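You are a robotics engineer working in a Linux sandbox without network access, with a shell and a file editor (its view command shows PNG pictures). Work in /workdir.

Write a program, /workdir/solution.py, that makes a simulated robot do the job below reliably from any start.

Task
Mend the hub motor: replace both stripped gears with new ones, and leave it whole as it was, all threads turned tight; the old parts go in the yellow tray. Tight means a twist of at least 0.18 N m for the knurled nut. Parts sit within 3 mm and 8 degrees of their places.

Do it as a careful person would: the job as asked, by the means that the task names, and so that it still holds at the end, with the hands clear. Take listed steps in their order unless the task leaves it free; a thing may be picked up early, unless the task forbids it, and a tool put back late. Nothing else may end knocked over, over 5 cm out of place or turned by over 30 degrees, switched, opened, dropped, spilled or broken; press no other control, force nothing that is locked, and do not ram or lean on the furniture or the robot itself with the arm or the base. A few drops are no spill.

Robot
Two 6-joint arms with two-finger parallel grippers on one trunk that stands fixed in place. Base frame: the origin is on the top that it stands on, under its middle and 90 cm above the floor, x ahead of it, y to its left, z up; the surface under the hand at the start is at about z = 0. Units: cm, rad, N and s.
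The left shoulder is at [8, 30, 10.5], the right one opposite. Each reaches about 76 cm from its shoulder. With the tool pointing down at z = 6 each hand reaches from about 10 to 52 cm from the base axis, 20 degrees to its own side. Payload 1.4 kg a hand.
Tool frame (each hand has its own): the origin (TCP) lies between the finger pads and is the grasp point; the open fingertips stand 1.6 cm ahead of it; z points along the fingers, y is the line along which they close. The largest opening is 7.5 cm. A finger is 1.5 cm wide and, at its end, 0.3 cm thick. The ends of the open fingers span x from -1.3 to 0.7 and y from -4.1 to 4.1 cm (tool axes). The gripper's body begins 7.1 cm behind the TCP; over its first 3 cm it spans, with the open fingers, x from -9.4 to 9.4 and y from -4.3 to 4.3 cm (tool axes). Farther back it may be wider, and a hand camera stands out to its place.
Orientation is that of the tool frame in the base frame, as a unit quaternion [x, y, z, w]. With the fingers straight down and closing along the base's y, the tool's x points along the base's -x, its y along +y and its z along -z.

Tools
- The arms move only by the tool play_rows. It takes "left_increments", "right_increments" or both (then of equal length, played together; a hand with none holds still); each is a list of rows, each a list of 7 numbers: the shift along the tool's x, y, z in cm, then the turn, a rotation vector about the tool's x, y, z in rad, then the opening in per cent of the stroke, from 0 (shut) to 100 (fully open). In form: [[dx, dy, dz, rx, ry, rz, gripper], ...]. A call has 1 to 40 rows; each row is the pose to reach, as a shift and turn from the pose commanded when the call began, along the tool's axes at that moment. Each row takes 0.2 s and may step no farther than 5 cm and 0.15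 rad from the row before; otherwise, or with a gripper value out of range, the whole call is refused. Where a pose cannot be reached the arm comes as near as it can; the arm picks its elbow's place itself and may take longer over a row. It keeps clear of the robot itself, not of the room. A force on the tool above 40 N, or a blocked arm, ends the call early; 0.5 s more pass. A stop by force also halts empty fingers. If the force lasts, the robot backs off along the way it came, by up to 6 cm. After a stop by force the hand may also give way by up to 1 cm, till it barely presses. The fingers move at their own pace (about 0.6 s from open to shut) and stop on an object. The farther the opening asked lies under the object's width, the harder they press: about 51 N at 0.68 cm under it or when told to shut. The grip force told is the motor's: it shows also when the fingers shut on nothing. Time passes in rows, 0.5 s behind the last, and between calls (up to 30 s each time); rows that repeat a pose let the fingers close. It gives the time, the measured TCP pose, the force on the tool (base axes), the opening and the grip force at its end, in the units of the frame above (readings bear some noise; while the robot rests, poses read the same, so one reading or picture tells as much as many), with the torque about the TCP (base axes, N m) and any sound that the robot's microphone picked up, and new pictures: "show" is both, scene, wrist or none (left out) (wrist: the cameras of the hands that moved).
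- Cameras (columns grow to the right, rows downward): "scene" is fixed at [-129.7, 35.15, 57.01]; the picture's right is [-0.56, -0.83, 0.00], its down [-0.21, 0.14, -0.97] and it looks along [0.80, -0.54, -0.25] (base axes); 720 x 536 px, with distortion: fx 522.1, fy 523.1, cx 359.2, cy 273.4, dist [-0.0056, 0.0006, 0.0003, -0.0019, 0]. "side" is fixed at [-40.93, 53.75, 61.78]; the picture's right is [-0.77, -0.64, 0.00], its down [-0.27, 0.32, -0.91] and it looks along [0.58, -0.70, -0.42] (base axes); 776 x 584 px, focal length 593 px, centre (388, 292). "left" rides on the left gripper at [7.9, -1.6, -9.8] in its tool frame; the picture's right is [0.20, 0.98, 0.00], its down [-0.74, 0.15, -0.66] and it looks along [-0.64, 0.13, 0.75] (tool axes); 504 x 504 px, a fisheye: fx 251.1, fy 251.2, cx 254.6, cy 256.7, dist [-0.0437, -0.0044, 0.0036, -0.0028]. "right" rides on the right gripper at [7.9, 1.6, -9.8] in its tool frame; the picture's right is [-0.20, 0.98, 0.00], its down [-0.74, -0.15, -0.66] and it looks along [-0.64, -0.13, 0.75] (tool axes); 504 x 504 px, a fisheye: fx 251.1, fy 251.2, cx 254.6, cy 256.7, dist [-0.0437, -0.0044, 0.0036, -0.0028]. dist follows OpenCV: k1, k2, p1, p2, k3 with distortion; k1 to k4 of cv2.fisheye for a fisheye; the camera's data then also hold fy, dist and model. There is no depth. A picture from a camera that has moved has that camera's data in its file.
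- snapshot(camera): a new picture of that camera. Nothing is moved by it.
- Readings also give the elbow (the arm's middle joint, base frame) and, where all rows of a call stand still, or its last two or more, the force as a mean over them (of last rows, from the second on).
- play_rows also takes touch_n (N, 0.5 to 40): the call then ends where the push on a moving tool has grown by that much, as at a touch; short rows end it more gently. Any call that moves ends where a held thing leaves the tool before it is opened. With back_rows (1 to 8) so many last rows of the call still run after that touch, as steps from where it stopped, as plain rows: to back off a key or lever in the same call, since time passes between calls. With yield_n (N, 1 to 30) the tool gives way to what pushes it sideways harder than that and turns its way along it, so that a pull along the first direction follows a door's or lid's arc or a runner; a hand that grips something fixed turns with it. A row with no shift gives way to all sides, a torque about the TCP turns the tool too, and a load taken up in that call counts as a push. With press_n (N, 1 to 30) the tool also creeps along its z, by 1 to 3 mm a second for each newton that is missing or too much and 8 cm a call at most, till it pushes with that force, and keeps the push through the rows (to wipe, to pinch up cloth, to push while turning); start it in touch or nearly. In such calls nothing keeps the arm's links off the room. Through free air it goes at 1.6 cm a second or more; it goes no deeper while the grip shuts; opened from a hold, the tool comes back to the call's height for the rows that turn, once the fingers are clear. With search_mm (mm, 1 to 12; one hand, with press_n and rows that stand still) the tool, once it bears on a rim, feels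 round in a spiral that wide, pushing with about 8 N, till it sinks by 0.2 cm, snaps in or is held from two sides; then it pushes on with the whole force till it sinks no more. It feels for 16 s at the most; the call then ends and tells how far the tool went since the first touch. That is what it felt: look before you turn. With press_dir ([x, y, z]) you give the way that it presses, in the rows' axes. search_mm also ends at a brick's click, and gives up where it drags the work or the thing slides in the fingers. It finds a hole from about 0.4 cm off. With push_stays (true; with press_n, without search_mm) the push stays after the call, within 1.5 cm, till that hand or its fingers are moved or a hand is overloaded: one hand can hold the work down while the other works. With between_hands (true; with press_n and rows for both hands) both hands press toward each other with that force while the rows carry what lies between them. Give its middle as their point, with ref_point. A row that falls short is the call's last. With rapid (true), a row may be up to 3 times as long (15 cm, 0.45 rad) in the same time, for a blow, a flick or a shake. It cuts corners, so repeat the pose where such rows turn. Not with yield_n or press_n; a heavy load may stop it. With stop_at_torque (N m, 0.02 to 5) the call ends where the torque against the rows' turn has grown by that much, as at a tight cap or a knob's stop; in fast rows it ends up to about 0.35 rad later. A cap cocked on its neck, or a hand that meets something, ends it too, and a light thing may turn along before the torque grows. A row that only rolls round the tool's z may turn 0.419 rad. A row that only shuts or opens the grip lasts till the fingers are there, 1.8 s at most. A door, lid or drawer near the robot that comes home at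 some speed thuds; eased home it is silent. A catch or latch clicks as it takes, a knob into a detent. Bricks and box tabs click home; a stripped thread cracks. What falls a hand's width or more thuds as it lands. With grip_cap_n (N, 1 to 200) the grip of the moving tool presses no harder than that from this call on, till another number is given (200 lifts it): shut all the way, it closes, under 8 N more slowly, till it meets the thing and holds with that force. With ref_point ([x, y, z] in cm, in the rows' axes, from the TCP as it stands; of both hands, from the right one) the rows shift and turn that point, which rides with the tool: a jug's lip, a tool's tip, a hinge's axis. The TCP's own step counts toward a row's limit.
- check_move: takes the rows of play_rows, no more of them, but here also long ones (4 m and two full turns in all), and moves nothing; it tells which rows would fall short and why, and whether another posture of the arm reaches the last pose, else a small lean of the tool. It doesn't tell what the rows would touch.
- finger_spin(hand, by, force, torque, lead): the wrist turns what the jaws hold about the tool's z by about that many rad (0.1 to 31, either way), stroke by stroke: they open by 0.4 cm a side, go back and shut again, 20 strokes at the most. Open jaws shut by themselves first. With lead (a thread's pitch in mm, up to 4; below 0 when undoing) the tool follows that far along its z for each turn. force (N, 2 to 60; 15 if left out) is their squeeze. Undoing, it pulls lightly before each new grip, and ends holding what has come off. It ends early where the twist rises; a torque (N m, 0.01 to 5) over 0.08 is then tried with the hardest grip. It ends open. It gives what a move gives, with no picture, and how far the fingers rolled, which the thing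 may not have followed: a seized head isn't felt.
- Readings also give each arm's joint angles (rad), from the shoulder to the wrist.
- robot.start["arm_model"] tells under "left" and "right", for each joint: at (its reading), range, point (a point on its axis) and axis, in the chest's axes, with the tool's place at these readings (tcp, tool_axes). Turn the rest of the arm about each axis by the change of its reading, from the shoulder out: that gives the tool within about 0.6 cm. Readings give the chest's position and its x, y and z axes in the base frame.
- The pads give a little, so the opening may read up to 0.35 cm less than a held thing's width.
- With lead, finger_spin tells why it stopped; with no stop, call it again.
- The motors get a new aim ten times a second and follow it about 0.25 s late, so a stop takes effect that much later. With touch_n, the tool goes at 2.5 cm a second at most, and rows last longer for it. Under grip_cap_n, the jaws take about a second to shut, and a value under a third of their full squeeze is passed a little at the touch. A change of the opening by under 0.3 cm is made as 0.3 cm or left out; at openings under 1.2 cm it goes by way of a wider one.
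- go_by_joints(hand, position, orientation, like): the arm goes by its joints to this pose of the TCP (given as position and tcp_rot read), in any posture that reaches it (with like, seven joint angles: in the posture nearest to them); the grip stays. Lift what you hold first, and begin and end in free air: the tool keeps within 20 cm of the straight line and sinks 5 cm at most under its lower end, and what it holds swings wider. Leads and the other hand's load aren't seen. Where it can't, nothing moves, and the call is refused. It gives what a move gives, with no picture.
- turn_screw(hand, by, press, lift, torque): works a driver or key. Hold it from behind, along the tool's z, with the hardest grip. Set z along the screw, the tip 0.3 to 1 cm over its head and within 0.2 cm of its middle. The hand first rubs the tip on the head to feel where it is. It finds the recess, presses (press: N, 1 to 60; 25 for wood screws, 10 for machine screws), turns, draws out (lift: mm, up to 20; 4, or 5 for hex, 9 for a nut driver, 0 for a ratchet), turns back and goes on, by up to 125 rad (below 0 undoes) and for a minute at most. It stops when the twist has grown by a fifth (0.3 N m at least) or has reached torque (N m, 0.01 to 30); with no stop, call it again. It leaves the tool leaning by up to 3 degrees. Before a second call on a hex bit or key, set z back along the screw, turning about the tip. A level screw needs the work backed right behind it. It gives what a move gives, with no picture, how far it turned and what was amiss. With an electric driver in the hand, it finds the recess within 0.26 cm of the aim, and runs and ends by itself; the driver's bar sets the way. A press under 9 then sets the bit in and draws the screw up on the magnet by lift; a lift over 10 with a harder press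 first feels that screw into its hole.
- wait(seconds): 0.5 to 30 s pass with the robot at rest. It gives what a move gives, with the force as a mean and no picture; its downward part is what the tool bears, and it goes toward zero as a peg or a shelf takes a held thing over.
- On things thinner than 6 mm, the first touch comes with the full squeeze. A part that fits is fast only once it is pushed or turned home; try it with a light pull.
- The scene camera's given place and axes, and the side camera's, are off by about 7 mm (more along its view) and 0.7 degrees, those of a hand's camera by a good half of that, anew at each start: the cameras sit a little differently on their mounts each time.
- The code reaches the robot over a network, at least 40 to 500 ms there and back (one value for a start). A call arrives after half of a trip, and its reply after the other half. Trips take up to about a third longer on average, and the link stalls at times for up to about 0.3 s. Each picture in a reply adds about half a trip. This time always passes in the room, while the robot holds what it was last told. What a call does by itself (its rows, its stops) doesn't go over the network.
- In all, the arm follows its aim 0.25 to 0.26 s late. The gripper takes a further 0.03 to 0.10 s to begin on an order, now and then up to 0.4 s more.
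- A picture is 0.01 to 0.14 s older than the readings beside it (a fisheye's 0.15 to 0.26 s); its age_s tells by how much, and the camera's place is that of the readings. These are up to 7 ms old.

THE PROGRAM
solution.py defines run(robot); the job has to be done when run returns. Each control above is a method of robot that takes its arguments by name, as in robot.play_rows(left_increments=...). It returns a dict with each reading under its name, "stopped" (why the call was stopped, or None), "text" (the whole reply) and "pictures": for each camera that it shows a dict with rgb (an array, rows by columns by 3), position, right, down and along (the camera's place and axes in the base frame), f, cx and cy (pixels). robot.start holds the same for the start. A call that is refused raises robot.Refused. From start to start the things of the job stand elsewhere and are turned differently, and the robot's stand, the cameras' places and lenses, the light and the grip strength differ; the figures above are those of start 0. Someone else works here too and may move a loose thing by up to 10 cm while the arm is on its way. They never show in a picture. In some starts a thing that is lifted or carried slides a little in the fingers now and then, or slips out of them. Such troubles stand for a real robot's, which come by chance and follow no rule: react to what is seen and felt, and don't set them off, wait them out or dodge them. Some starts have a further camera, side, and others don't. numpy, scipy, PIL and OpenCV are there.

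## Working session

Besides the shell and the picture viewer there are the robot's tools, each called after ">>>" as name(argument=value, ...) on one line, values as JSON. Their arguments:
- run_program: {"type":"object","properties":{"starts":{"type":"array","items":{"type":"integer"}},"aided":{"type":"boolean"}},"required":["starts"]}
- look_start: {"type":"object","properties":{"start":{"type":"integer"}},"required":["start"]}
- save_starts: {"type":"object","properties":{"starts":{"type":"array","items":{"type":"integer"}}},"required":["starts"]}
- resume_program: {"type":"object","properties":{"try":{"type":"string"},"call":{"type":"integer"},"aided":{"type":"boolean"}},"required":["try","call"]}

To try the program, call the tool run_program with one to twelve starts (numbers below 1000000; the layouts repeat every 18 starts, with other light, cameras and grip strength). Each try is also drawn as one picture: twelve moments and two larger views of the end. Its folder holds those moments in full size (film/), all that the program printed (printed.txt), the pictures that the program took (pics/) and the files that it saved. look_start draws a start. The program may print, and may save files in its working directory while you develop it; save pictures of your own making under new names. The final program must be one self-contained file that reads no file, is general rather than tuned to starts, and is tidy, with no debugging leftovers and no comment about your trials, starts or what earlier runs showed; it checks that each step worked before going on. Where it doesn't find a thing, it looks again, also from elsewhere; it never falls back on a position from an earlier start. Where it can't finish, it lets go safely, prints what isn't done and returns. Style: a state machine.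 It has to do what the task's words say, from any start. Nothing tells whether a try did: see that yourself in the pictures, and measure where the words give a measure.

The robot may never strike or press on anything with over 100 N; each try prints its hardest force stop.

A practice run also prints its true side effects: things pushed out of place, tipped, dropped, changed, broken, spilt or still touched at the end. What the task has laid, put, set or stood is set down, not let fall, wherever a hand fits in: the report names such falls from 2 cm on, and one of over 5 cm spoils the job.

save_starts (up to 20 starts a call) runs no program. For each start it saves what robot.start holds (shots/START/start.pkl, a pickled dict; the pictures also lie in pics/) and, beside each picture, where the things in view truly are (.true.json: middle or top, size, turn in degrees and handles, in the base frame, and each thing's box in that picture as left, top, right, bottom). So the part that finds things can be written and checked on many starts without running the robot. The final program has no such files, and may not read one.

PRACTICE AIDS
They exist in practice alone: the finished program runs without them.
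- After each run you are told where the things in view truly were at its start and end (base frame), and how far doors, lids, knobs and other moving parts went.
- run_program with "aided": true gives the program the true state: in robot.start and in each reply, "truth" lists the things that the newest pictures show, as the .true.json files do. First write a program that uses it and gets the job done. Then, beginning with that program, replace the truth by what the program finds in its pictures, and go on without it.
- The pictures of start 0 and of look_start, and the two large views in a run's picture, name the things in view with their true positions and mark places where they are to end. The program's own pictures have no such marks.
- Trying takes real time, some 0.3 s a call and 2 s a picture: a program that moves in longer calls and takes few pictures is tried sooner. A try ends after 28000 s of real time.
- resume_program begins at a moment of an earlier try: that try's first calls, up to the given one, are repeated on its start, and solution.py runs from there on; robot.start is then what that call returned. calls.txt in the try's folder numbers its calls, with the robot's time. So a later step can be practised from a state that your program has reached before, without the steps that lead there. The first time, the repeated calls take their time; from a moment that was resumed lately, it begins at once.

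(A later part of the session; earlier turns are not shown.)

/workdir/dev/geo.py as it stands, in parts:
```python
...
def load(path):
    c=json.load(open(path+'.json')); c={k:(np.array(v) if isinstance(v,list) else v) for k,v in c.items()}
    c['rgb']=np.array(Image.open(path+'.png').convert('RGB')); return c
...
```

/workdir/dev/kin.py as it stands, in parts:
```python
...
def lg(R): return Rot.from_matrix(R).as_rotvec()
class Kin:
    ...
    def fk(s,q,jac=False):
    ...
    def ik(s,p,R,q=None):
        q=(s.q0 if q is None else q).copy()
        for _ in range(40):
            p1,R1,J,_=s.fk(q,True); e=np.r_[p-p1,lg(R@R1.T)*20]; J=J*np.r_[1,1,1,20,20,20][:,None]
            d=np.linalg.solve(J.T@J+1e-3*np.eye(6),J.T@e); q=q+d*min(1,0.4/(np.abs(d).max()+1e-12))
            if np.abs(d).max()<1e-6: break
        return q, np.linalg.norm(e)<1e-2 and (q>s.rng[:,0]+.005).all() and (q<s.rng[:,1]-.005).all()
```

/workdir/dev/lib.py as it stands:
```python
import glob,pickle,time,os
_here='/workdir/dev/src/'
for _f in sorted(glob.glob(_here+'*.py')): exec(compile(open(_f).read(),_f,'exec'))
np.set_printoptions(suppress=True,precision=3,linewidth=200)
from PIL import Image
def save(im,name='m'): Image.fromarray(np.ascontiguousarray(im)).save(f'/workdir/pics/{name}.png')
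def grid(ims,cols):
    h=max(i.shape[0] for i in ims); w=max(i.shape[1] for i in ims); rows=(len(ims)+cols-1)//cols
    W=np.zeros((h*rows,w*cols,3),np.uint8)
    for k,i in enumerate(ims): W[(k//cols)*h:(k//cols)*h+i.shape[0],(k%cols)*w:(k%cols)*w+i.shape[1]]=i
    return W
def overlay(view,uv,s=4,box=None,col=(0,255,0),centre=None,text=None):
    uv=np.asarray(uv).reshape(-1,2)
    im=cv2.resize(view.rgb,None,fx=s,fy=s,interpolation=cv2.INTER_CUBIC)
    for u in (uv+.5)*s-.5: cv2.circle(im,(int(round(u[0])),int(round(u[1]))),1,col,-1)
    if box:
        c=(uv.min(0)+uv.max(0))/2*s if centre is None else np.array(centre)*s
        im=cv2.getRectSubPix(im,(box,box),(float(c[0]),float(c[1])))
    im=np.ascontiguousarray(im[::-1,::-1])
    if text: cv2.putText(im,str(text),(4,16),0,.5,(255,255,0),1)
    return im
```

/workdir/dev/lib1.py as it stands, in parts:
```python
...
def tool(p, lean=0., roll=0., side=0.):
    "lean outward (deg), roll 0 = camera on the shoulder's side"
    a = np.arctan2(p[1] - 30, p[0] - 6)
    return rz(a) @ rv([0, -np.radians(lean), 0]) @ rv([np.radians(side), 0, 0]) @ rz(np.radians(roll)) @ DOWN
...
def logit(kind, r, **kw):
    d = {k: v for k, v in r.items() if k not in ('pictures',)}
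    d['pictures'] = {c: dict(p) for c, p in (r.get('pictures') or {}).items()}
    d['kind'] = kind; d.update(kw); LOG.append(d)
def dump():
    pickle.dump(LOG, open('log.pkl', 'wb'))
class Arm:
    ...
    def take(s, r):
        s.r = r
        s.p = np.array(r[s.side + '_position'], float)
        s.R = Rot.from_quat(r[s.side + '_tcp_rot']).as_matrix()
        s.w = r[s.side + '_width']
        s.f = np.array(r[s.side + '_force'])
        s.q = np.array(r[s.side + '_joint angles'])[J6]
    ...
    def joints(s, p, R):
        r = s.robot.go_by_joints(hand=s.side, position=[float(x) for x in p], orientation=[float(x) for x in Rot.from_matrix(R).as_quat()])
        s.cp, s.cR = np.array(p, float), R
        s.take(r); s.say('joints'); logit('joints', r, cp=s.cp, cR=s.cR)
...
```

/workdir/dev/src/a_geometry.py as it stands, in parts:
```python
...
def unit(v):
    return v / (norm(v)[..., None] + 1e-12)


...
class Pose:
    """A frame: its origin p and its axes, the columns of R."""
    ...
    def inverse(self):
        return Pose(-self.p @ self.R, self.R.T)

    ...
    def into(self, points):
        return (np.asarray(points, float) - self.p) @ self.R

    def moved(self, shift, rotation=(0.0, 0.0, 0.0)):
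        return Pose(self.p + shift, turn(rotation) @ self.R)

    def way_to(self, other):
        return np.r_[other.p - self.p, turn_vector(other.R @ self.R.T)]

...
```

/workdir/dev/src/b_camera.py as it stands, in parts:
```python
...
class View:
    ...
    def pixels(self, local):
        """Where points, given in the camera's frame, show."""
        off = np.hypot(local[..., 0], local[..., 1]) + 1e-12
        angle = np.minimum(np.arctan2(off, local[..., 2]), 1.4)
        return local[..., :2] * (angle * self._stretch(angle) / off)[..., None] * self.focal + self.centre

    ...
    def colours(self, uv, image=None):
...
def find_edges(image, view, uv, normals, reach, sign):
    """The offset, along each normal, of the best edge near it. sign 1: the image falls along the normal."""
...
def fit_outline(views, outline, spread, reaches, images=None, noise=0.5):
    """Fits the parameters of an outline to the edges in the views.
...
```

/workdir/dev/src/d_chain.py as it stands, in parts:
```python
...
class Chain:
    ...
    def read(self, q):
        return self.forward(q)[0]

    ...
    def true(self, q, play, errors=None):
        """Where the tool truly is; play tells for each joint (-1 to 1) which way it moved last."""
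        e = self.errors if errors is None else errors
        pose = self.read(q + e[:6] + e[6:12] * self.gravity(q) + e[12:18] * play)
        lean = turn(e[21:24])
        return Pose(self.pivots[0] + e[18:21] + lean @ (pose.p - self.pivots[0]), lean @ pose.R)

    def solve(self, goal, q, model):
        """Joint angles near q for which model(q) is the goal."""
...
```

View /workdir/pics/m.png

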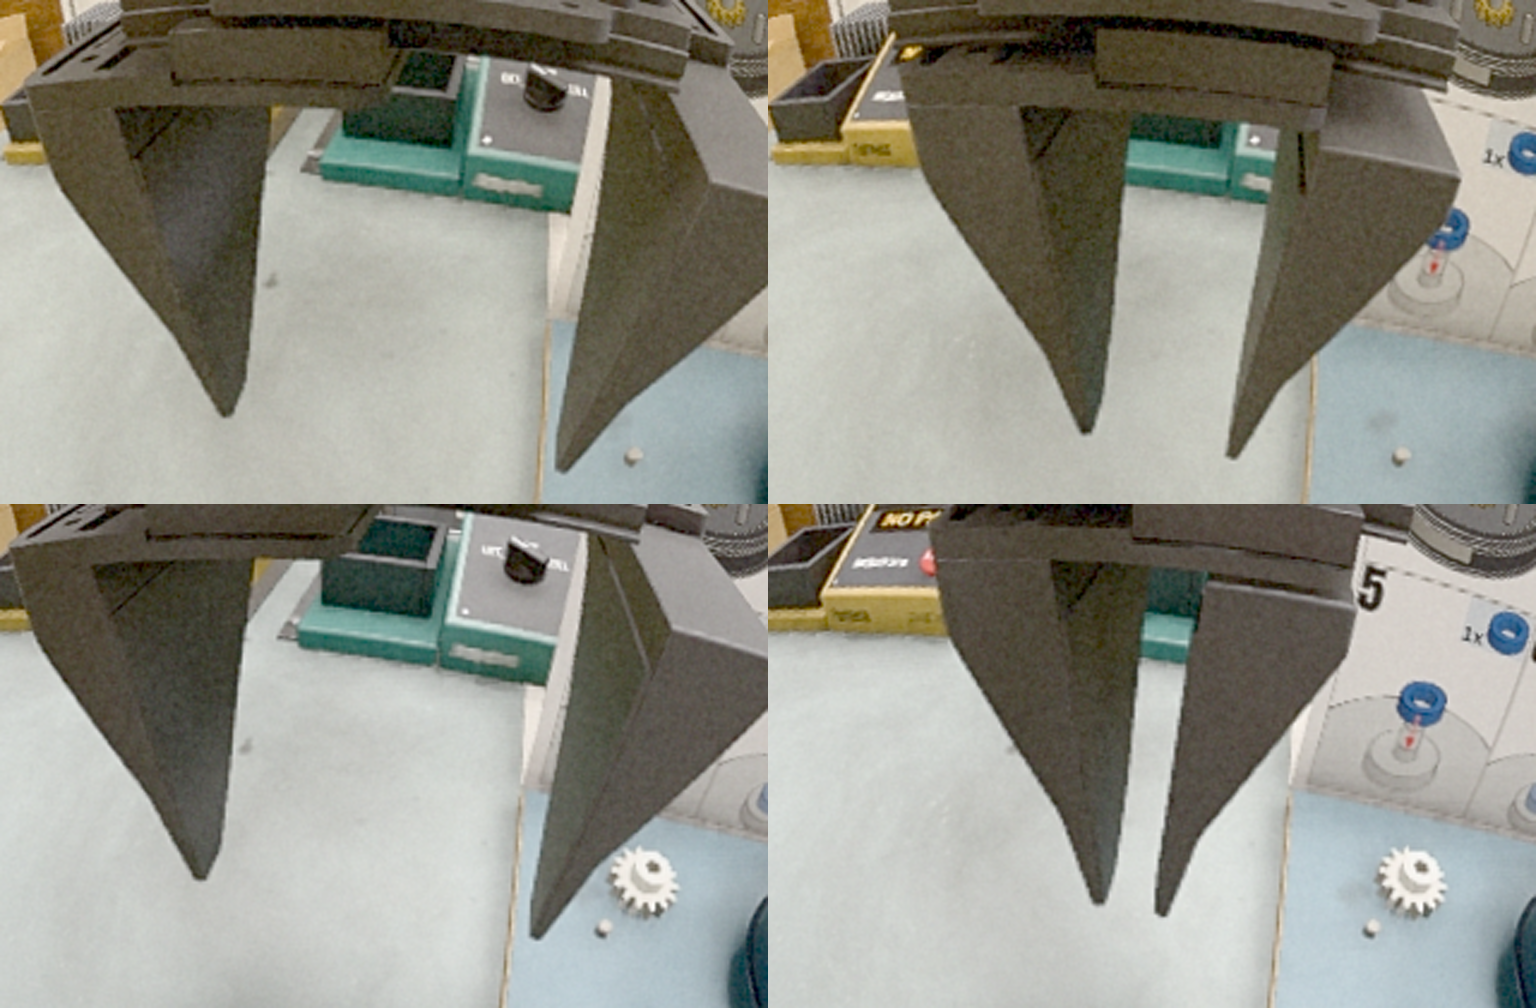

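```bash
cd /workdir/dev; cat > f3.py <<'E'
from lib import *
from scipy.optimize import least_squares
D=pickle.load(open('f1.pkl','rb'))
P0=np.array([[-3.6,0,-2.6],[-1.5,0,0.6],[-0.3,0,1.45],[0.58,0,1.35],[0.58,0.22,1.35],[1.0,0.75,-0.7],[1.4,2.1,-3.3]])
def finger(P,width):
    pts=[];al=[];ou=[];ok=[]
    for side in (-1,1):
        Q=(P+[0,width/2,0])*[1,side,1]
        for k,n in enumerate([8,4,3,1,8,8]):
            t=(np.arange(n)+1)/(n+1)
            pts.append(Q[k]+t[:,None]*(Q[k+1]-Q[k])); al.append(np.tile(unit(Q[k+1]-Q[k]),(n,1)))
            ou.append(np.tile([0,-side,0] if k<3 else [.8,0,.6] if k==3 else [0,side,0],(n,1)))
    return np.vstack(pts),np.vstack(al),np.vstack(ou).astype(float)
S={}
for run,(C,A,F,M,c) in D.items():
    m0=A[1].tcp.inverse()@A[1].told
    V=A[1:]+[v for v in F if v.width>4]
    for v in V: v.hidden=np.zeros_like(v.hidden)
    S[run]=dict(m0=m0,V=V,x=np.zeros(31))
def mount(m0,y):  # shift in the tool frame, turn about the camera
    return m0.moved(y[:3],y[3:])
SP=np.r_[[.5]*3,[.006]*3]
P=P0.copy()
for run,s in S.items():
    def ol(y,v):
        p,a,o=finger(P,v.width); m=mount(s['m0'],y)
        return m.into(p),a@m.R,o@m.R,np.ones(len(p),bool),-np.ones(len(p))
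    y,sh,n=fit_outline(s['V'],ol,SP,(20,14,8,5,3,2))
    print(run,y[:3],np.degrees(y[3:]),sh); s['x'][24:30]=y/SP
def chainres(run,x):
    C,A,F,M,c=D[run]; s=S[run]; m=mount(s['m0'],x[24:30]*SP); e=C.USUAL+x[:24]*C.SPREAD
    out=[]
    for v in A:
        seen=Pose(c+(v.pose.p-c)*(1+.003*x[30]),v.pose.R)
        out.append((C.true(v.q,v.play,e)@m).way_to(seen)/np.repeat([.03,.001],3))
    return np.ravel(out)
for it,reach in enumerate((3,2,2,1.5)):
    for run,s in S.items():
        m=mount(s['m0'],s['x'][24:30]*SP); s['obs']=[]
        for v in s['V']:
            p,a,o=finger(P,v.width); pc=m.into(p); uv=v.pixels(pc); t=unit(v.pixels(pc+.01*a@m.R)-uv); n=t[:,::-1]*[1,-1]
            n*=np.sign(((v.pixels(pc+.01*o@m.R)-uv)*n).sum(1))[:,None]
            off,f=find_edges(v.rgb.astype(np.float32),v,uv,n,reach,-np.ones(len(p)))
            s['obs'].append((v,f,(uv+n*off[:,None])[f],n[f],.3 if v.width<7 else .3*np.sqrt(5)))
    def edgeres(run,x,P):
        s=S[run]; m=mount(s['m0'],x[24:30]*SP)
        return np.concatenate([((v.pixels(m.into(finger(P,v.width)[0][f]))-uv)*n).sum(1)/sg for v,f,uv,n,sg in s['obs']])
    PS=np.full((7,3),.4); PS[:4,1]=.03; PS[3,2]=.01
    z=((P-P0)/PS).ravel()
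    for k in range(3):
        H=np.eye(21+31*8); g=np.r_[z,np.concatenate([s['x'] for s in S.values()])]
        for i,(run,s) in enumerate(S.items()):
            x=s['x']; Pz=lambda z:P0+z.reshape(7,3)*PS
            r1=chainres(run,x); J1=np.stack([chainres(run,x+d)-r1 for d in np.eye(31)*1e-4],1)/1e-4
            r2=edgeres(run,x,Pz(z)); J2=np.zeros((len(r2),31))
            for j in range(24,30): J2[:,j]=(edgeres(run,x+np.eye(31)[j]*1e-4,Pz(z))-r2)/1e-4
            J3=np.stack([edgeres(run,x,Pz(z+d))-r2 for d in np.eye(21)*1e-4],1)/1e-4
            J=np.block([[np.zeros((len(r1),21)),J1],[J3,J2]]); r=np.r_[r1,r2]; w=np.r_[1/(1+(r1/3)**2),1/(1+(r2/1)**2)]
            ix=np.r_[np.arange(21),21+31*i+np.arange(31)]
            H[np.ix_(ix,ix)]+=(J.T*w)@J; g[ix]+=(J.T*w)@r; s['r']=(r1,r2)
        st=-np.linalg.solve(H,g); z+=st[:21]
        for i,s in enumerate(S.values()): s['x']+=st[21+31*i:52+31*i]
    P=Pz(z)
print(P)
for run,s in S.items():
    C=D[run][0]; x=s['x']; e=C.USUAL+x[:24]*C.SPREAD; r1,r2=s['r']; r1=r1.reshape(-1,6)
    print(run,'rms mm',r1[:,:3].std(0)*.3,'deg',np.degrees(r1[:,3:].std(0)*.001),'edge',np.median(np.abs(r2)),'mount',x[24:27]*.5,np.degrees(x[27:30]*.006),'scale',x[30]*.003)
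    print('   off',np.degrees(e[:6]),'flex',np.degrees(e[6:12]),'play',np.degrees(e[12:18]),'base',e[18:21],np.degrees(e[21:]))
ims=[]
for run in list(S)[:6]:
    s=S[run]; v=s['V'][-1]; m=mount(s['m0'],s['x'][24:30]*SP); ims.append(overlay(v,v.pixels(m.into(finger(P,v.width)[0])),3,520))
save(grid(ims,3))
pickle.dump((P,{r:(s['m0'],s['x']) for r,s in S.items()}),open('f3.pkl','wb'))
E
time python f3.py
```

```text
003_start0 [ 2.597 -1.06   1.793] [ -2.736 -14.63   -2.772] 0.5809659090909091
003_start3 [ 0.519  0.321 -0.663] [0.675 1.743 0.434] 0.4588068181818182
004_start1 [1.659 0.364 2.201] [ -1.134 -12.619  -0.698] 0.4182692307692308
004_start2 [ 1.519 -0.59   2.623] [ -1.469 -11.298  -2.81 ] 0.40024038461538464
004_start4 [ 1.783 -0.376  2.469] [ -0.12  -11.042  -1.916] 0.3786057692307692
004_start5 [ 1.469 -0.248  2.507] [ -1.41  -11.508  -1.565] 0.3293269230769231
004_start6 [ 1.535 -0.248  2.85 ] [ -1.184 -12.733  -2.496] 0.4254807692307692
004_start7 [ 1.766 -0.741  1.837] [ -1.311 -11.397  -1.646] 0.3245192307692308
[[-3.281  0.106 -1.802]
 [-1.696  0.011  0.006]
 [-0.404  0.017  1.426]
 [ 0.842  0.01   1.355]
 [ 0.625  0.368  1.124]
 [ 0.708  0.729 -1.419]
 [ 0.297  1.816 -2.667]]
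003_start0 rms mm [0.286 0.234 0.248] deg [0.059 0.056 0.045] edge 0.16052837256582053 mount [ 0.252 -0.175 -0.91 ] [-0.631 -0.005  0.177] scale 0.001451472975500175
   off [-0.042  0.334 -0.32  -1.304  1.908 -1.243] flex [0.    0.036 0.138 0.12  1.06  0.781] play [-0.136 -0.018 -0.014 -0.011 -0.016 -0.033] base [-0.41  -0.476 -0.566] [-0.066 -1.015  0.019]
003_start3 rms mm [0.264 0.432 0.298] deg [0.064 0.079 0.054] edge 0.33510295211249735 mount [ 0.706  0.091 -0.793] [-0.147 -0.724  0.135] scale -0.00515347561994602
   off [-0.659  0.422 -0.049  2.579 -0.696 -2.862] flex [ 0.     0.016  0.106  0.126 -1.366  0.852] play [-0.171 -0.003 -0.021  0.    -0.016 -0.013] base [ 1.248 -1.896 -0.703] [ 0.345 -1.058  0.293]
004_start1 rms mm [0.257 0.468 0.385] deg [0.036 0.049 0.092] edge 0.191630244824462 mount [-0.274  0.6   -0.287] [-0.444 -0.187  0.116] scale -0.004914294687255616
   off [-0.123  0.023  1.035  0.981 -0.321  1.263] flex [ 0.     0.048 -0.021  0.403  0.908  1.115] play [-0.159 -0.01  -0.011 -0.025 -0.013 -0.039] base [ 0.517 -0.616 -0.184] [ 0.414 -0.855  0.055]
004_start2 rms mm [0.166 0.226 0.244] deg [0.081 0.062 0.045] edge 0.16523344397622775 mount [-0.091  0.195  0.335] [-0.223  0.472  0.597] scale 0.001460525804261817
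   off [ 0.383  0.291  0.992  2.137  2.287 -0.307] flex [ 0.     0.045 -0.056  0.428  1.151  0.043] play [-0.149 -0.008 -0.006 -0.03  -0.011 -0.014] base [ 0.715 -1.12   0.411] [ 0.065 -1.278 -0.17 ]
004_start4 rms mm [0.331 0.324 0.287] deg [0.046 0.105 0.053] edge 0.16237224511005727 mount [0.129 0.072 0.087] [ 0.597  0.405 -0.076] scale -0.0008945916889002949
   off [-0.07  -0.336 -0.63   3.31  -2.171 -0.45 ] flex [0.    0.077 0.222 0.325 0.544 0.202] play [-0.127 -0.025  0.005  0.009 -0.004 -0.041] base [ 1.842 -0.598 -0.228] [ 0.201 -0.292  0.031]
004_start5 rms mm [0.219 0.189 0.224] deg [0.046 0.039 0.036] edge 0.16535439923300926 mount [-0.304  0.238  0.129] [-0.188  0.427  0.177] scale -0.0009566327624149036
   off [-0.818 -0.246 -0.454 -3.631  0.773 -4.305] flex [0.    0.06  0.186 0.131 1.208 1.051] play [-0.141  0.005 -0.009 -0.011 -0.001 -0.008] base [-2.006 -0.743  1.031] [-0.042 -0.282  0.364]
004_start6 rms mm [0.393 0.16  0.294] deg [0.038 0.09  0.049] edge 0.1407108410404923 mount [-0.323  0.398  0.488] [ 0.228  0.37  -0.125] scale -1.9506917786298212e-07
   off [-0.958 -0.214  0.612 -1.12  -2.518 -2.559] flex [0.    0.045 0.092 0.188 1.105 0.688] play [-0.142 -0.007 -0.006 -0.025 -0.023 -0.039] base [-0.243 -0.487  1.028] [ 0.332 -0.553  0.426]
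004_start7 rms mm [0.202 0.233 0.211] deg [0.049 0.096 0.023] edge 0.1562559500981953 mount [-0.071 -0.209 -0.488] [-0.042 -0.007  0.154] scale 0.0004156167169090684
   off [ 0.595  0.601 -0.001  1.141 -0.183  3.051] flex [0.    0.057 0.194 0.315 0.793 0.998] play [-0.166 -0.012 -0.008 -0.028 -0.009 -0.024] base [ 1.145  0.547 -0.462] [ 0.084 -1.553 -0.264]
real	0m27.380s
user	0m37.170s
sys	0m0.220s
```

View /workdir/pics/m.png

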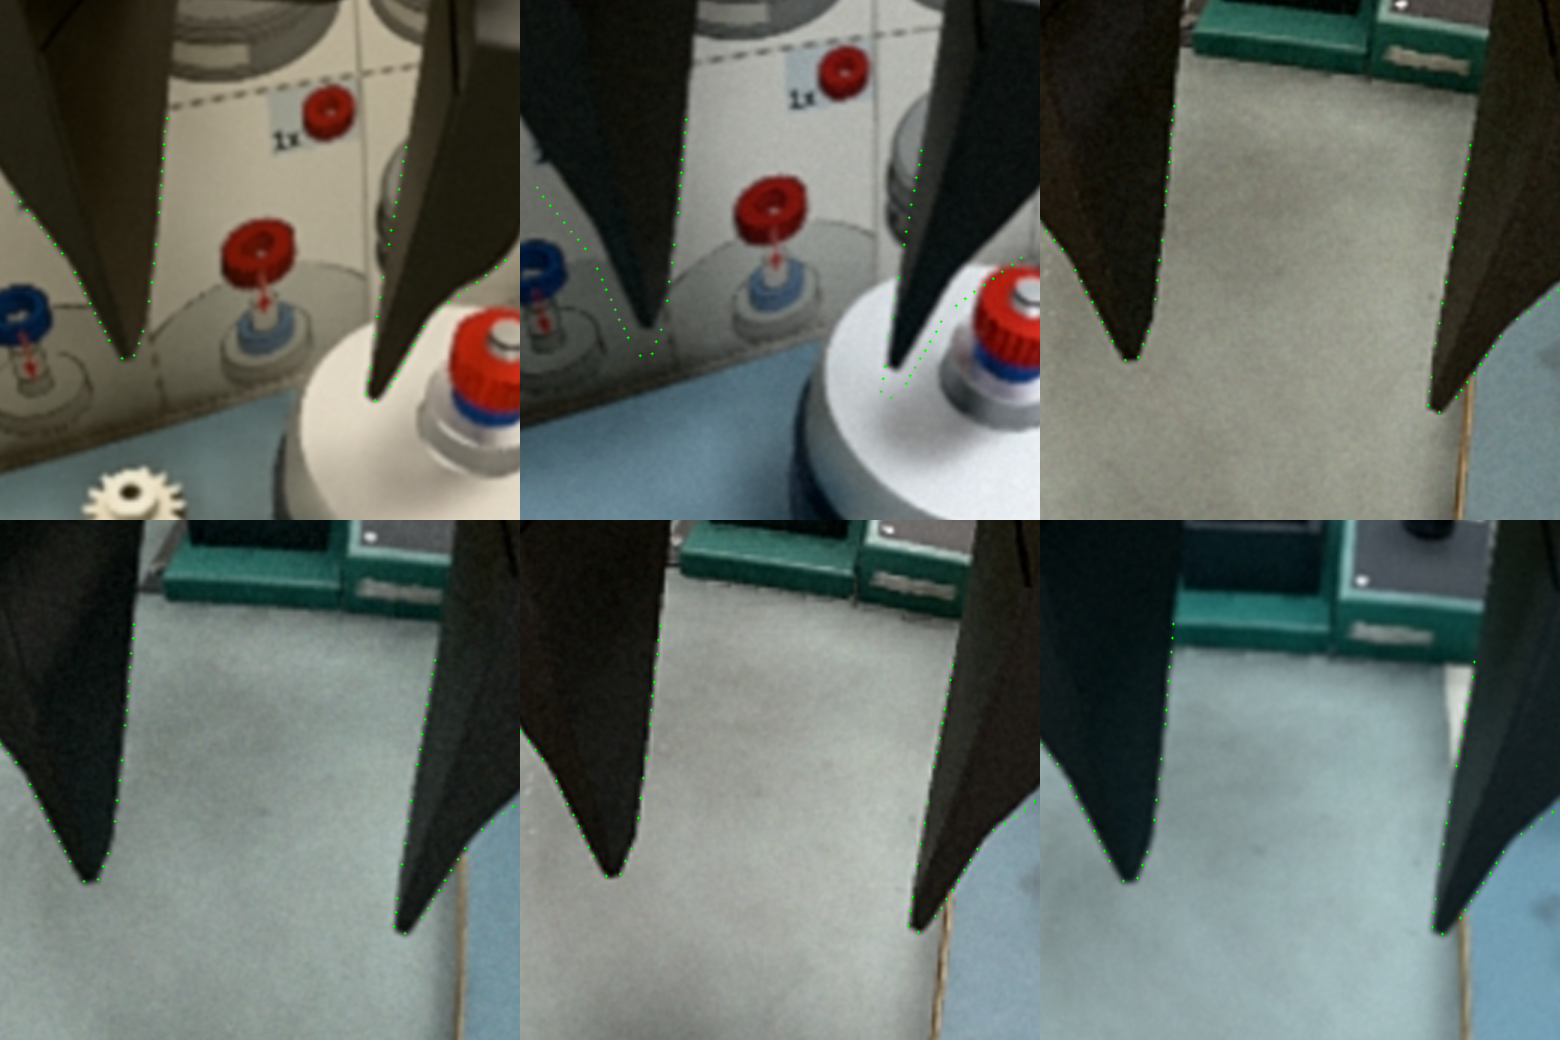

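```bash
cd /workdir/dev; python - <<'E'
s=open('f3.py').read()
s=s.replace("P0=np.array([[-3.6,0,-2.6],[-1.5,0,0.6],[-0.3,0,1.45],[0.58,0,1.35],[0.58,0.22,1.35],[1.0,0.75,-0.7],[1.4,2.1,-3.3]])","P0=np.array([[-3.6,0,-2.6],[-1.7,0,0.0],[-0.4,0,1.43],[0.65,0,1.35],[0.62,0.3,1.3],[0.9,0.73,-1.4],[1.0,1.8,-3.2]])")
s=s.replace("""    def ol(y,v):
        p,a,o=finger(P,v.width); m=mount(s['m0'],y)
""","""    A=D[run][1]; G=np.log(np.percentile([v.rgb.max(2) for v in A],75,axis=0).astype(np.float32)+10); G=cv2.GaussianBlur(G,(0,0),1.5).astype(np.float32)
    p,a,o=finger(P,A[1].width); g=np.arange(-1.6,1.61,.1); sh=np.stack(np.meshgrid(g,g,g[::2]),-1).reshape(-1,1,3)
    sc=(A[1].colours(A[1].pixels(s['m0'].into(p+.12*o)-sh),G)-A[1].colours(A[1].pixels(s['m0'].into(p-.12*o)-sh),G)).mean(1)
    y0=np.r_[s['m0'].R@sh[sc.argmax(),0],0,0,0]; print(y0,sc.max())
    def ol(y,v):
        p,a,o=finger(P,v.width); m=mount(s['m0'],y+y0)
""").replace("fit_outline(s['V'],ol,SP,(20,14,8,5,3,2))","fit_outline(s['V'],ol,SP*[1,1,1,.01,.01,.5],(4,3,2)); y=y+y0")
s=s.replace("(3,2,2,1.5)","(4,3,2,2,1.5)")
open('f3.py','w').write(s)
E
time python f3.py
```

```text
[ 0.385 -0.081 -0.453  0.     0.     0.   ] 0.6391305
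003_start0 [ 0.309 -0.137 -0.579] [-0.    -0.    -0.329] 0.43892045454545453
[1.038 0.091 0.072 0.    0.    0.   ] 0.8431395
003_start3 [ 0.997  0.025 -0.097] [-0.    -0.    -0.417] 0.46448863636363635
[-0.229  0.66  -0.046  0.     0.     0.   ] 0.7753808
004_start1 [-0.243  0.609 -0.098] [ 0.    -0.    -0.323] 0.5300480769230769
[0.099 0.183 0.847 0.    0.    0.   ] 0.80596995
004_start2 [0.023 0.094 0.74 ] [-0.    -0.    -0.246] 0.484375
[0.334 0.033 0.545 0.    0.    0.   ] 0.87156224
004_start4 [0.257 0.017 0.536] [ 0.    -0.    -0.095] 0.48197115384615385
[-0.197  0.245  0.584  0.     0.     0.   ] 0.8354198
004_start5 [-0.196  0.162  0.491] [ 0.    -0.    -0.493] 0.49158653846153844
[-0.138  0.438  0.865  0.     0.     0.   ] 0.77978635
004_start6 [-0.188  0.302  0.839] [ 0.    -0.    -0.556] 0.43990384615384615
[ 0.033 -0.211  0.066  0.     0.     0.   ] 0.7919414
004_start7 [ 0.012 -0.227 -0.133] [-0.    -0.    -0.152] 0.43509615384615385
[[-3.262  0.116 -1.69 ]
 [-1.813  0.021 -0.059]
 [-0.487  0.018  1.397]
 [ 0.68   0.018  1.355]
 [ 0.614  0.283  1.262]
 [ 0.641  0.736 -1.393]
 [ 0.65   1.528 -3.324]]
003_start0 rms mm [0.302 0.24  0.246] deg [0.06  0.057 0.045] edge 0.14229281224364998 mount [ 0.225 -0.165 -0.929] [-0.628 -0.093  0.252] scale 0.0007288430822387307
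   off [-0.047  0.332 -0.254 -1.215  1.892 -1.17 ] flex [0.    0.035 0.126 0.091 0.79  0.717] play [-0.138 -0.018 -0.019 -0.01  -0.016 -0.033] base [-0.397 -0.474 -0.618] [-0.045 -1.022  0.021]
003_start3 rms mm [0.183 0.257 0.233] deg [0.045 0.069 0.052] edge 0.15592776483982798 mount [ 0.911  0.06  -0.452] [-0.243 -0.128  0.086] scale -8.190630988934155e-05
   off [-0.632  0.436 -0.732  2.23  -0.683 -2.869] flex [0.    0.03  0.184 0.271 0.513 1.246] play [-0.156  0.001  0.005 -0.007 -0.016 -0.018] base [ 1.21  -1.847 -0.248] [ 0.209 -1.024  0.281]
004_start1 rms mm [0.261 0.418 0.382] deg [0.036 0.046 0.093] edge 0.17265777090469592 mount [-0.314  0.589 -0.31 ] [-0.446 -0.241  0.068] scale -0.005720154292876816
   off [-0.137  0.034  1.026  1.046 -0.346  1.195] flex [ 0.     0.043 -0.019  0.366  0.741  1.019] play [-0.163 -0.008 -0.017 -0.02  -0.013 -0.037] base [ 0.508 -0.626 -0.239] [ 0.437 -0.856  0.061]
004_start2 rms mm [0.172 0.222 0.253] deg [0.081 0.067 0.046] edge 0.1424605554295278 mount [-0.12   0.208  0.323] [-0.201  0.357  0.665] scale 0.0008146956691266006
   off [ 0.375  0.321  1.073  2.229  2.293 -0.245] flex [ 0.     0.039 -0.069  0.407  0.768  0.01 ] play [-0.152 -0.006 -0.01  -0.024 -0.011 -0.014] base [ 0.72  -1.129  0.373] [ 0.083 -1.277 -0.167]
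004_start4 rms mm [0.337 0.319 0.276] deg [0.047 0.104 0.053] edge 0.15679852183237863 mount [0.104 0.096 0.056] [0.622 0.342 0.055] scale -0.0015363340243468226
   off [-0.08  -0.333 -0.521  3.353 -2.178 -0.337] flex [0.    0.072 0.207 0.308 0.331 0.142] play [-0.132 -0.024  0.002  0.013 -0.004 -0.041] base [ 1.845 -0.601 -0.274] [ 0.235 -0.293  0.036]
004_start5 rms mm [0.215 0.187 0.225] deg [0.045 0.043 0.035] edge 0.14111787986406044 mount [-0.333  0.242  0.112] [-0.166  0.312  0.2  ] scale -0.0016380162830020376
   off [-0.825 -0.216 -0.323 -3.551  0.779 -4.288] flex [0.    0.054 0.164 0.119 0.838 1.014] play [-0.144  0.006 -0.013 -0.005 -0.001 -0.007] base [-1.998 -0.75   0.992] [-0.019 -0.282  0.367]
004_start6 rms mm [0.399 0.145 0.297] deg [0.036 0.09  0.048] edge 0.12794835161684256 mount [-0.355  0.401  0.473] [ 0.239  0.274 -0.101] scale -0.0006670827632372791
   off [-0.966 -0.191  0.667 -1.028 -2.525 -2.549] flex [0.    0.04  0.081 0.17  0.785 0.614] play [-0.146 -0.006 -0.01  -0.021 -0.022 -0.038] base [-0.24  -0.494  0.982] [ 0.354 -0.555  0.43 ]
004_start7 rms mm [0.201 0.219 0.218] deg [0.047 0.097 0.022] edge 0.14752181463329436 mount [-0.101 -0.201 -0.511] [-0.011 -0.088  0.2  ] scale -0.00026109674693152075
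   off [ 0.587  0.616  0.087  1.202 -0.184  3.086] flex [0.    0.051 0.181 0.298 0.513 0.947] play [-0.169 -0.012 -0.012 -0.023 -0.009 -0.023] base [ 1.146  0.54  -0.506] [ 0.111 -1.555 -0.261]
real	0m32.741s
user	0m44.:00s
sys	0m0.339s
```

View /workdir/pics/m.png

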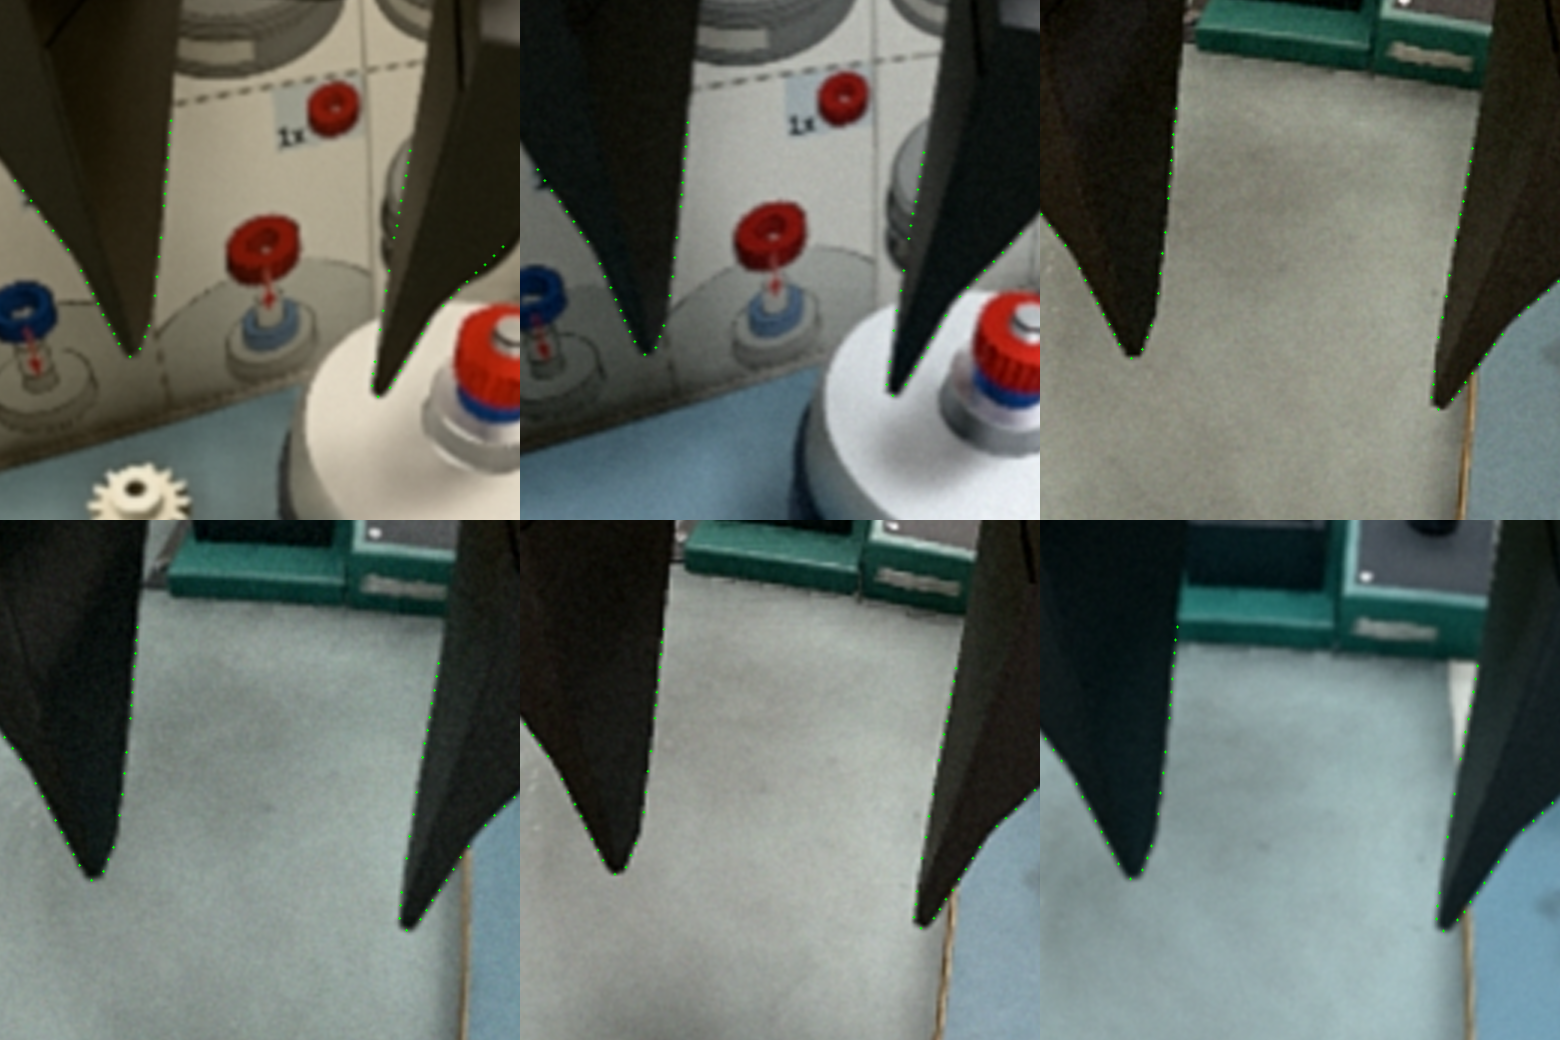

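```bash
cd /workdir/dev; cat > e4.py <<'E'
def run(robot):
    logit('start', robot.start)
    L = Arm(robot, 'left'); Arm.say=lambda s,t:None
    out=[]
    def rows_q(qs):
        rows=[]
        for q in qs:
            p,R=L.K.fk(q); rows.append([float(x) for x in [*(L.cR.T@(p-L.cp)),*lg(L.cR.T@R),100]])
        r=robot.play_rows(left_increments=rows); L.cp,L.cR=p,R; L.take(r)
        return r
    try:
        p = [30, 24, 12]; L.joints(p, tool(p, 0, 20))
        q0=L.K.ik(L.cp,L.cR,L.q)[0]
        x=0
        for d in [3]*8+[-3]*16+[3]*16:
            x+=d; rows_q([q0+x/1000]*2); out.append(('ramp',x,(L.q-q0)*1000,L.p-L.K.fk(q0)[0]))
        D=np.array([6,10,12,8,4,9])/1000
        rng=np.random.default_rng(0)
        for name,seq in [('a',[1.3,1.3,-1.3,-1.3,1,1,-1,-1,.7,.7,-.7,-.7,0]),('b',[1.5,-1.5,1.3,-1.3,1.1,-1.1,.9,-.9,.7,-.7,0]),('c',[2,-2,1.8,-1.8,1.6,-1.6,1.4,-1.4,1.2,-1.2,1,-1,.8,-.8,.6,-.6,0]),('d',[1,1,-1,-1,0])]:
            for k in range(6):
                rows_q([q0+rng.normal(size=6)*.03]*2)
                rows_q([q0+s*D for s in seq]); out.append((name,k,(L.q-q0)*1000,L.p-L.K.fk(q0)[0]))
    finally:
        with open('out.txt','w') as f:
            for o in out: print(o[0],o[1],np.round(o[2]).astype(int),np.round(o[3]*10,1),file=f)
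E
cat kin.py lib1.py e4.py > ../solution.py
```

```text
(no output)
```

>>> run_program(starts=[0,4], aided=true)

```text
start 0: the program crashed; ended at 120 s after 75 calls; force stops 0; side effects: none; picture: runs/005_start0/film.png
truly, at the start (base frame, cm): planet gear middle [23.5, 15.0, 2.2], turned -175.0 degrees; planet gear middle [38.1, 15.9, 2.2], turned 86.0 degrees; motor cover middle [31.8, 6.3, 8.6], turned -90.0 degrees; seal spacer middle [31.8, 6.3, 10.9], turned -90.0 degrees; knurled nut middle [31.8, 6.3, 11.9], turned -90.0 degrees; yellow tray top [36.2, -21.1, 1.6], turned -90.0 degrees; scrap tray middle [36.2, -21.1, 2.7], turned -90.0 degrees; crimp press sliding table middle [54.0, -36.0, 3.8], slid to 12.0 (shut 0.0, open 12.0); wheel hub bearing middle [32.0, -47.0, 4.1], slid to 0.0 (shut 0.0, open 0.7); wheel hub middle [32.0, -47.0, 1.9], turned 0.0 degrees; motor shell middle [31.8, 6.3, 7.3], turned -90.0 degrees; programmer speed limit dial middle [59.5, -12.2, 6.6], turned to 0.0 degrees (shut 0.0, open 120.0); crimp press ram middle [66.5, -36.0, 16.7], slid to -0.0 (shut 0.0, open 3.6); pack charger mode dial middle [58.8, 25.3, 7.4], turned to 0.0 degrees (shut 0.0, open 120.0); wheel hub bearing middle [26.0, -56.0, 4.1], slid to 0.0 (shut 0.0, open 0.7); wheel hub middle [26.0, -56.0, 1.9], turned 0.0 degrees
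truly, at the end (base frame, cm): planet gear middle [23.5, 15.0, 2.2], turned -175.0 degrees; planet gear middle [38.1, 15.9, 2.2], turned 86.0 degrees; motor cover middle [31.8, 6.3, 8.6], turned -90.0 degrees; seal spacer middle [31.8, 6.3, 10.9], turned -90.0 degrees; knurled nut middle [31.8, 6.3, 11.9], turned -90.0 degrees; yellow tray top [36.2, -21.1, 1.6], turned -90.0 degrees; scrap tray middle [36.2, -21.1, 2.7], turned -90.0 degrees; crimp press sliding table middle [54.0, -36.0, 3.8], slid to 12.0 (shut 0.0, open 12.0); motor shell middle [31.8, 6.3, 7.3], turned -90.0 degrees; wheel hub bearing middle [32.0, -47.0, 4.1], slid to 0.0 (shut 0.0, open 0.7); wheel hub middle [32.0, -47.0, 1.9], turned 0.0 degrees; motor leaflet middle [48.2, 3.0, 14.9], turned -90.0 degrees; programmer speed limit dial middle [59.5, -12.2, 6.6], turned to 0.0 degrees (shut 0.0, open 120.0); pack charger mode dial middle [58.8, 25.3, 7.4], turned to 0.0 degrees (shut 0.0, open 120.0); crimp press ram middle [66.5, -36.0, 16.7], slid to -0.0 (shut 0.0, open 3.6); motor repair board middle [31.4, -1.9, 1.4], turned -90.0 degrees
truly, parts that move: crimp press sliding table slides from 0 (shut) to 120 (open) mm: 120 at the start, 120 to 120 on the way, 120 at the end; wheel hub bearing slides from 0 (shut) to 7 (open) mm: 0 at the start, 0 to 0 on the way, 0 at the end; programmer speed limit dial turns from 0 (shut) to 120 (open) degrees: 0 at the start, 0 to 0 on the way, 0 at the end; crimp press ram slides from 0 (shut) to 36 (open) mm: -0 at the start, -0 to -0 on the way, -0 at the end; pack charger mode dial turns from 0 (shut) to 120 (open) degrees: 0 at the start, 0 to 0 on the way, 0 at the end
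Traceback (most recent call last):
  File "solution.py", line 112, in run
    rows_q([q0+s*D for s in seq]); out.append((name,k,(L.q-q0)*1000,L.p-L.K.fk(q0)[0]))
    ~~~~~~^^^^^^^^^^^^^^^^^^^^^^^
  File "solution.py", line 99, in rows_q
    r=robot.play_rows(left_increments=rows); L.cp,L.cR=p,R; L.take(r)
Refused: row 1 steps farther than a row can; nothing moved

start 4: the program crashed; ended at 124 s after 75 calls; force stops 0; side effects: none; picture: runs/005_start4/film.png
truly, at the start (base frame, cm): planet gear middle [25.3, 23.1, 2.2], turned 157.0 degrees; planet gear middle [36.9, 17.4, 2.2], turned -56.0 degrees; motor cover middle [31.8, 6.3, 8.6], turned -90.0 degrees; seal spacer middle [31.8, 6.3, 10.9], turned -90.0 degrees; knurled nut middle [31.8, 6.3, 11.9], turned -90.0 degrees; yellow tray top [36.2, -21.1, 1.6], turned -90.0 degrees; scrap tray middle [36.2, -21.1, 2.7], turned -90.0 degrees; crimp press sliding table middle [54.0, -36.0, 3.8], slid to 12.0 (shut 0.0, open 12.0); wheel hub bearing middle [32.0, -47.0, 4.1], slid to 0.0 (shut 0.0, open 0.7); wheel hub middle [32.0, -47.0, 1.9], turned 0.0 degrees; motor shell middle [31.8, 6.3, 7.3], turned -90.0 degrees; crimp press ram middle [66.5, -36.0, 16.7], slid to -0.0 (shut 0.0, open 3.6); pack charger mode dial middle [58.8, 25.3, 7.4], turned to 0.0 degrees (shut 0.0, open 120.0); wheel hub bearing middle [26.0, -56.0, 4.1], slid to 0.0 (shut 0.0, open 0.7); motor leaflet middle [48.2, 3.0, 14.9], turned -90.0 degrees; motor repair board middle [31.4, -1.9, 1.4], turned -90.0 degrees
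truly, at the end (base frame, cm): planet gear middle [25.3, 23.1, 2.2], turned 157.0 degrees; planet gear middle [36.9, 17.4, 2.2], turned -56.0 degrees; motor cover middle [31.8, 6.3, 8.6], turned -90.0 degrees; seal spacer middle [31.8, 6.3, 10.9], turned -90.0 degrees; knurled nut middle [31.8, 6.3, 11.9], turned -90.0 degrees; yellow tray top [36.2, -21.1, 1.6], turned -90.0 degrees; scrap tray middle [36.2, -21.1, 2.7], turned -90.0 degrees; crimp press sliding table middle [54.0, -36.0, 3.8], slid to 12.0 (shut 0.0, open 12.0); motor shell middle [31.8, 6.3, 7.3], turned -90.0 degrees; wheel hub bearing middle [32.0, -47.0, 4.1], slid to 0.0 (shut 0.0, open 0.7); wheel hub middle [32.0, -47.0, 1.9], turned 0.0 degrees; motor leaflet middle [48.2, 3.0, 14.9], turned -90.0 degrees; pack charger mode dial middle [58.8, 25.3, 7.4], turned to 0.0 degrees (shut 0.0, open 120.0); crimp press ram middle [66.5, -36.0, 16.7], slid to -0.0 (shut 0.0, open 3.6); motor repair board middle [31.4, -1.9, 1.4], turned -90.0 degrees; wheel hub bearing middle [26.0, -56.0, 4.1], slid to 0.0 (shut 0.0, open 0.7)
truly, parts that move: crimp press sliding table slides from 0 (shut) to 120 (open) mm: 120 at the start, 120 to 120 on the way, 120 at the end; wheel hub bearing slides from 0 (shut) to 7 (open) mm: 0 at the start, 0 to 0 on the way, 0 at the end; crimp press ram slides from 0 (shut) to 36 (open) mm: -0 at the start, -0 to -0 on the way, -0 at the end; pack charger mode dial turns from 0 (shut) to 120 (open) degrees: 0 at the start, 0 to 0 on the way, 0 at the end
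Traceback (most recent call last):
  File "solution.py", line 112, in run
    rows_q([q0+s*D for s in seq]); out.append((name,k,(L.q-q0)*1000,L.p-L.K.fk(q0)[0]))
    ~~~~~~^^^^^^^^^^^^^^^^^^^^^^^
  File "solution.py", line 99, in rows_q
    r=robot.play_rows(left_increments=rows); L.cp,L.cR=p,R; L.take(r)
Refused: row 1 steps farther than a row can; nothing moved
```

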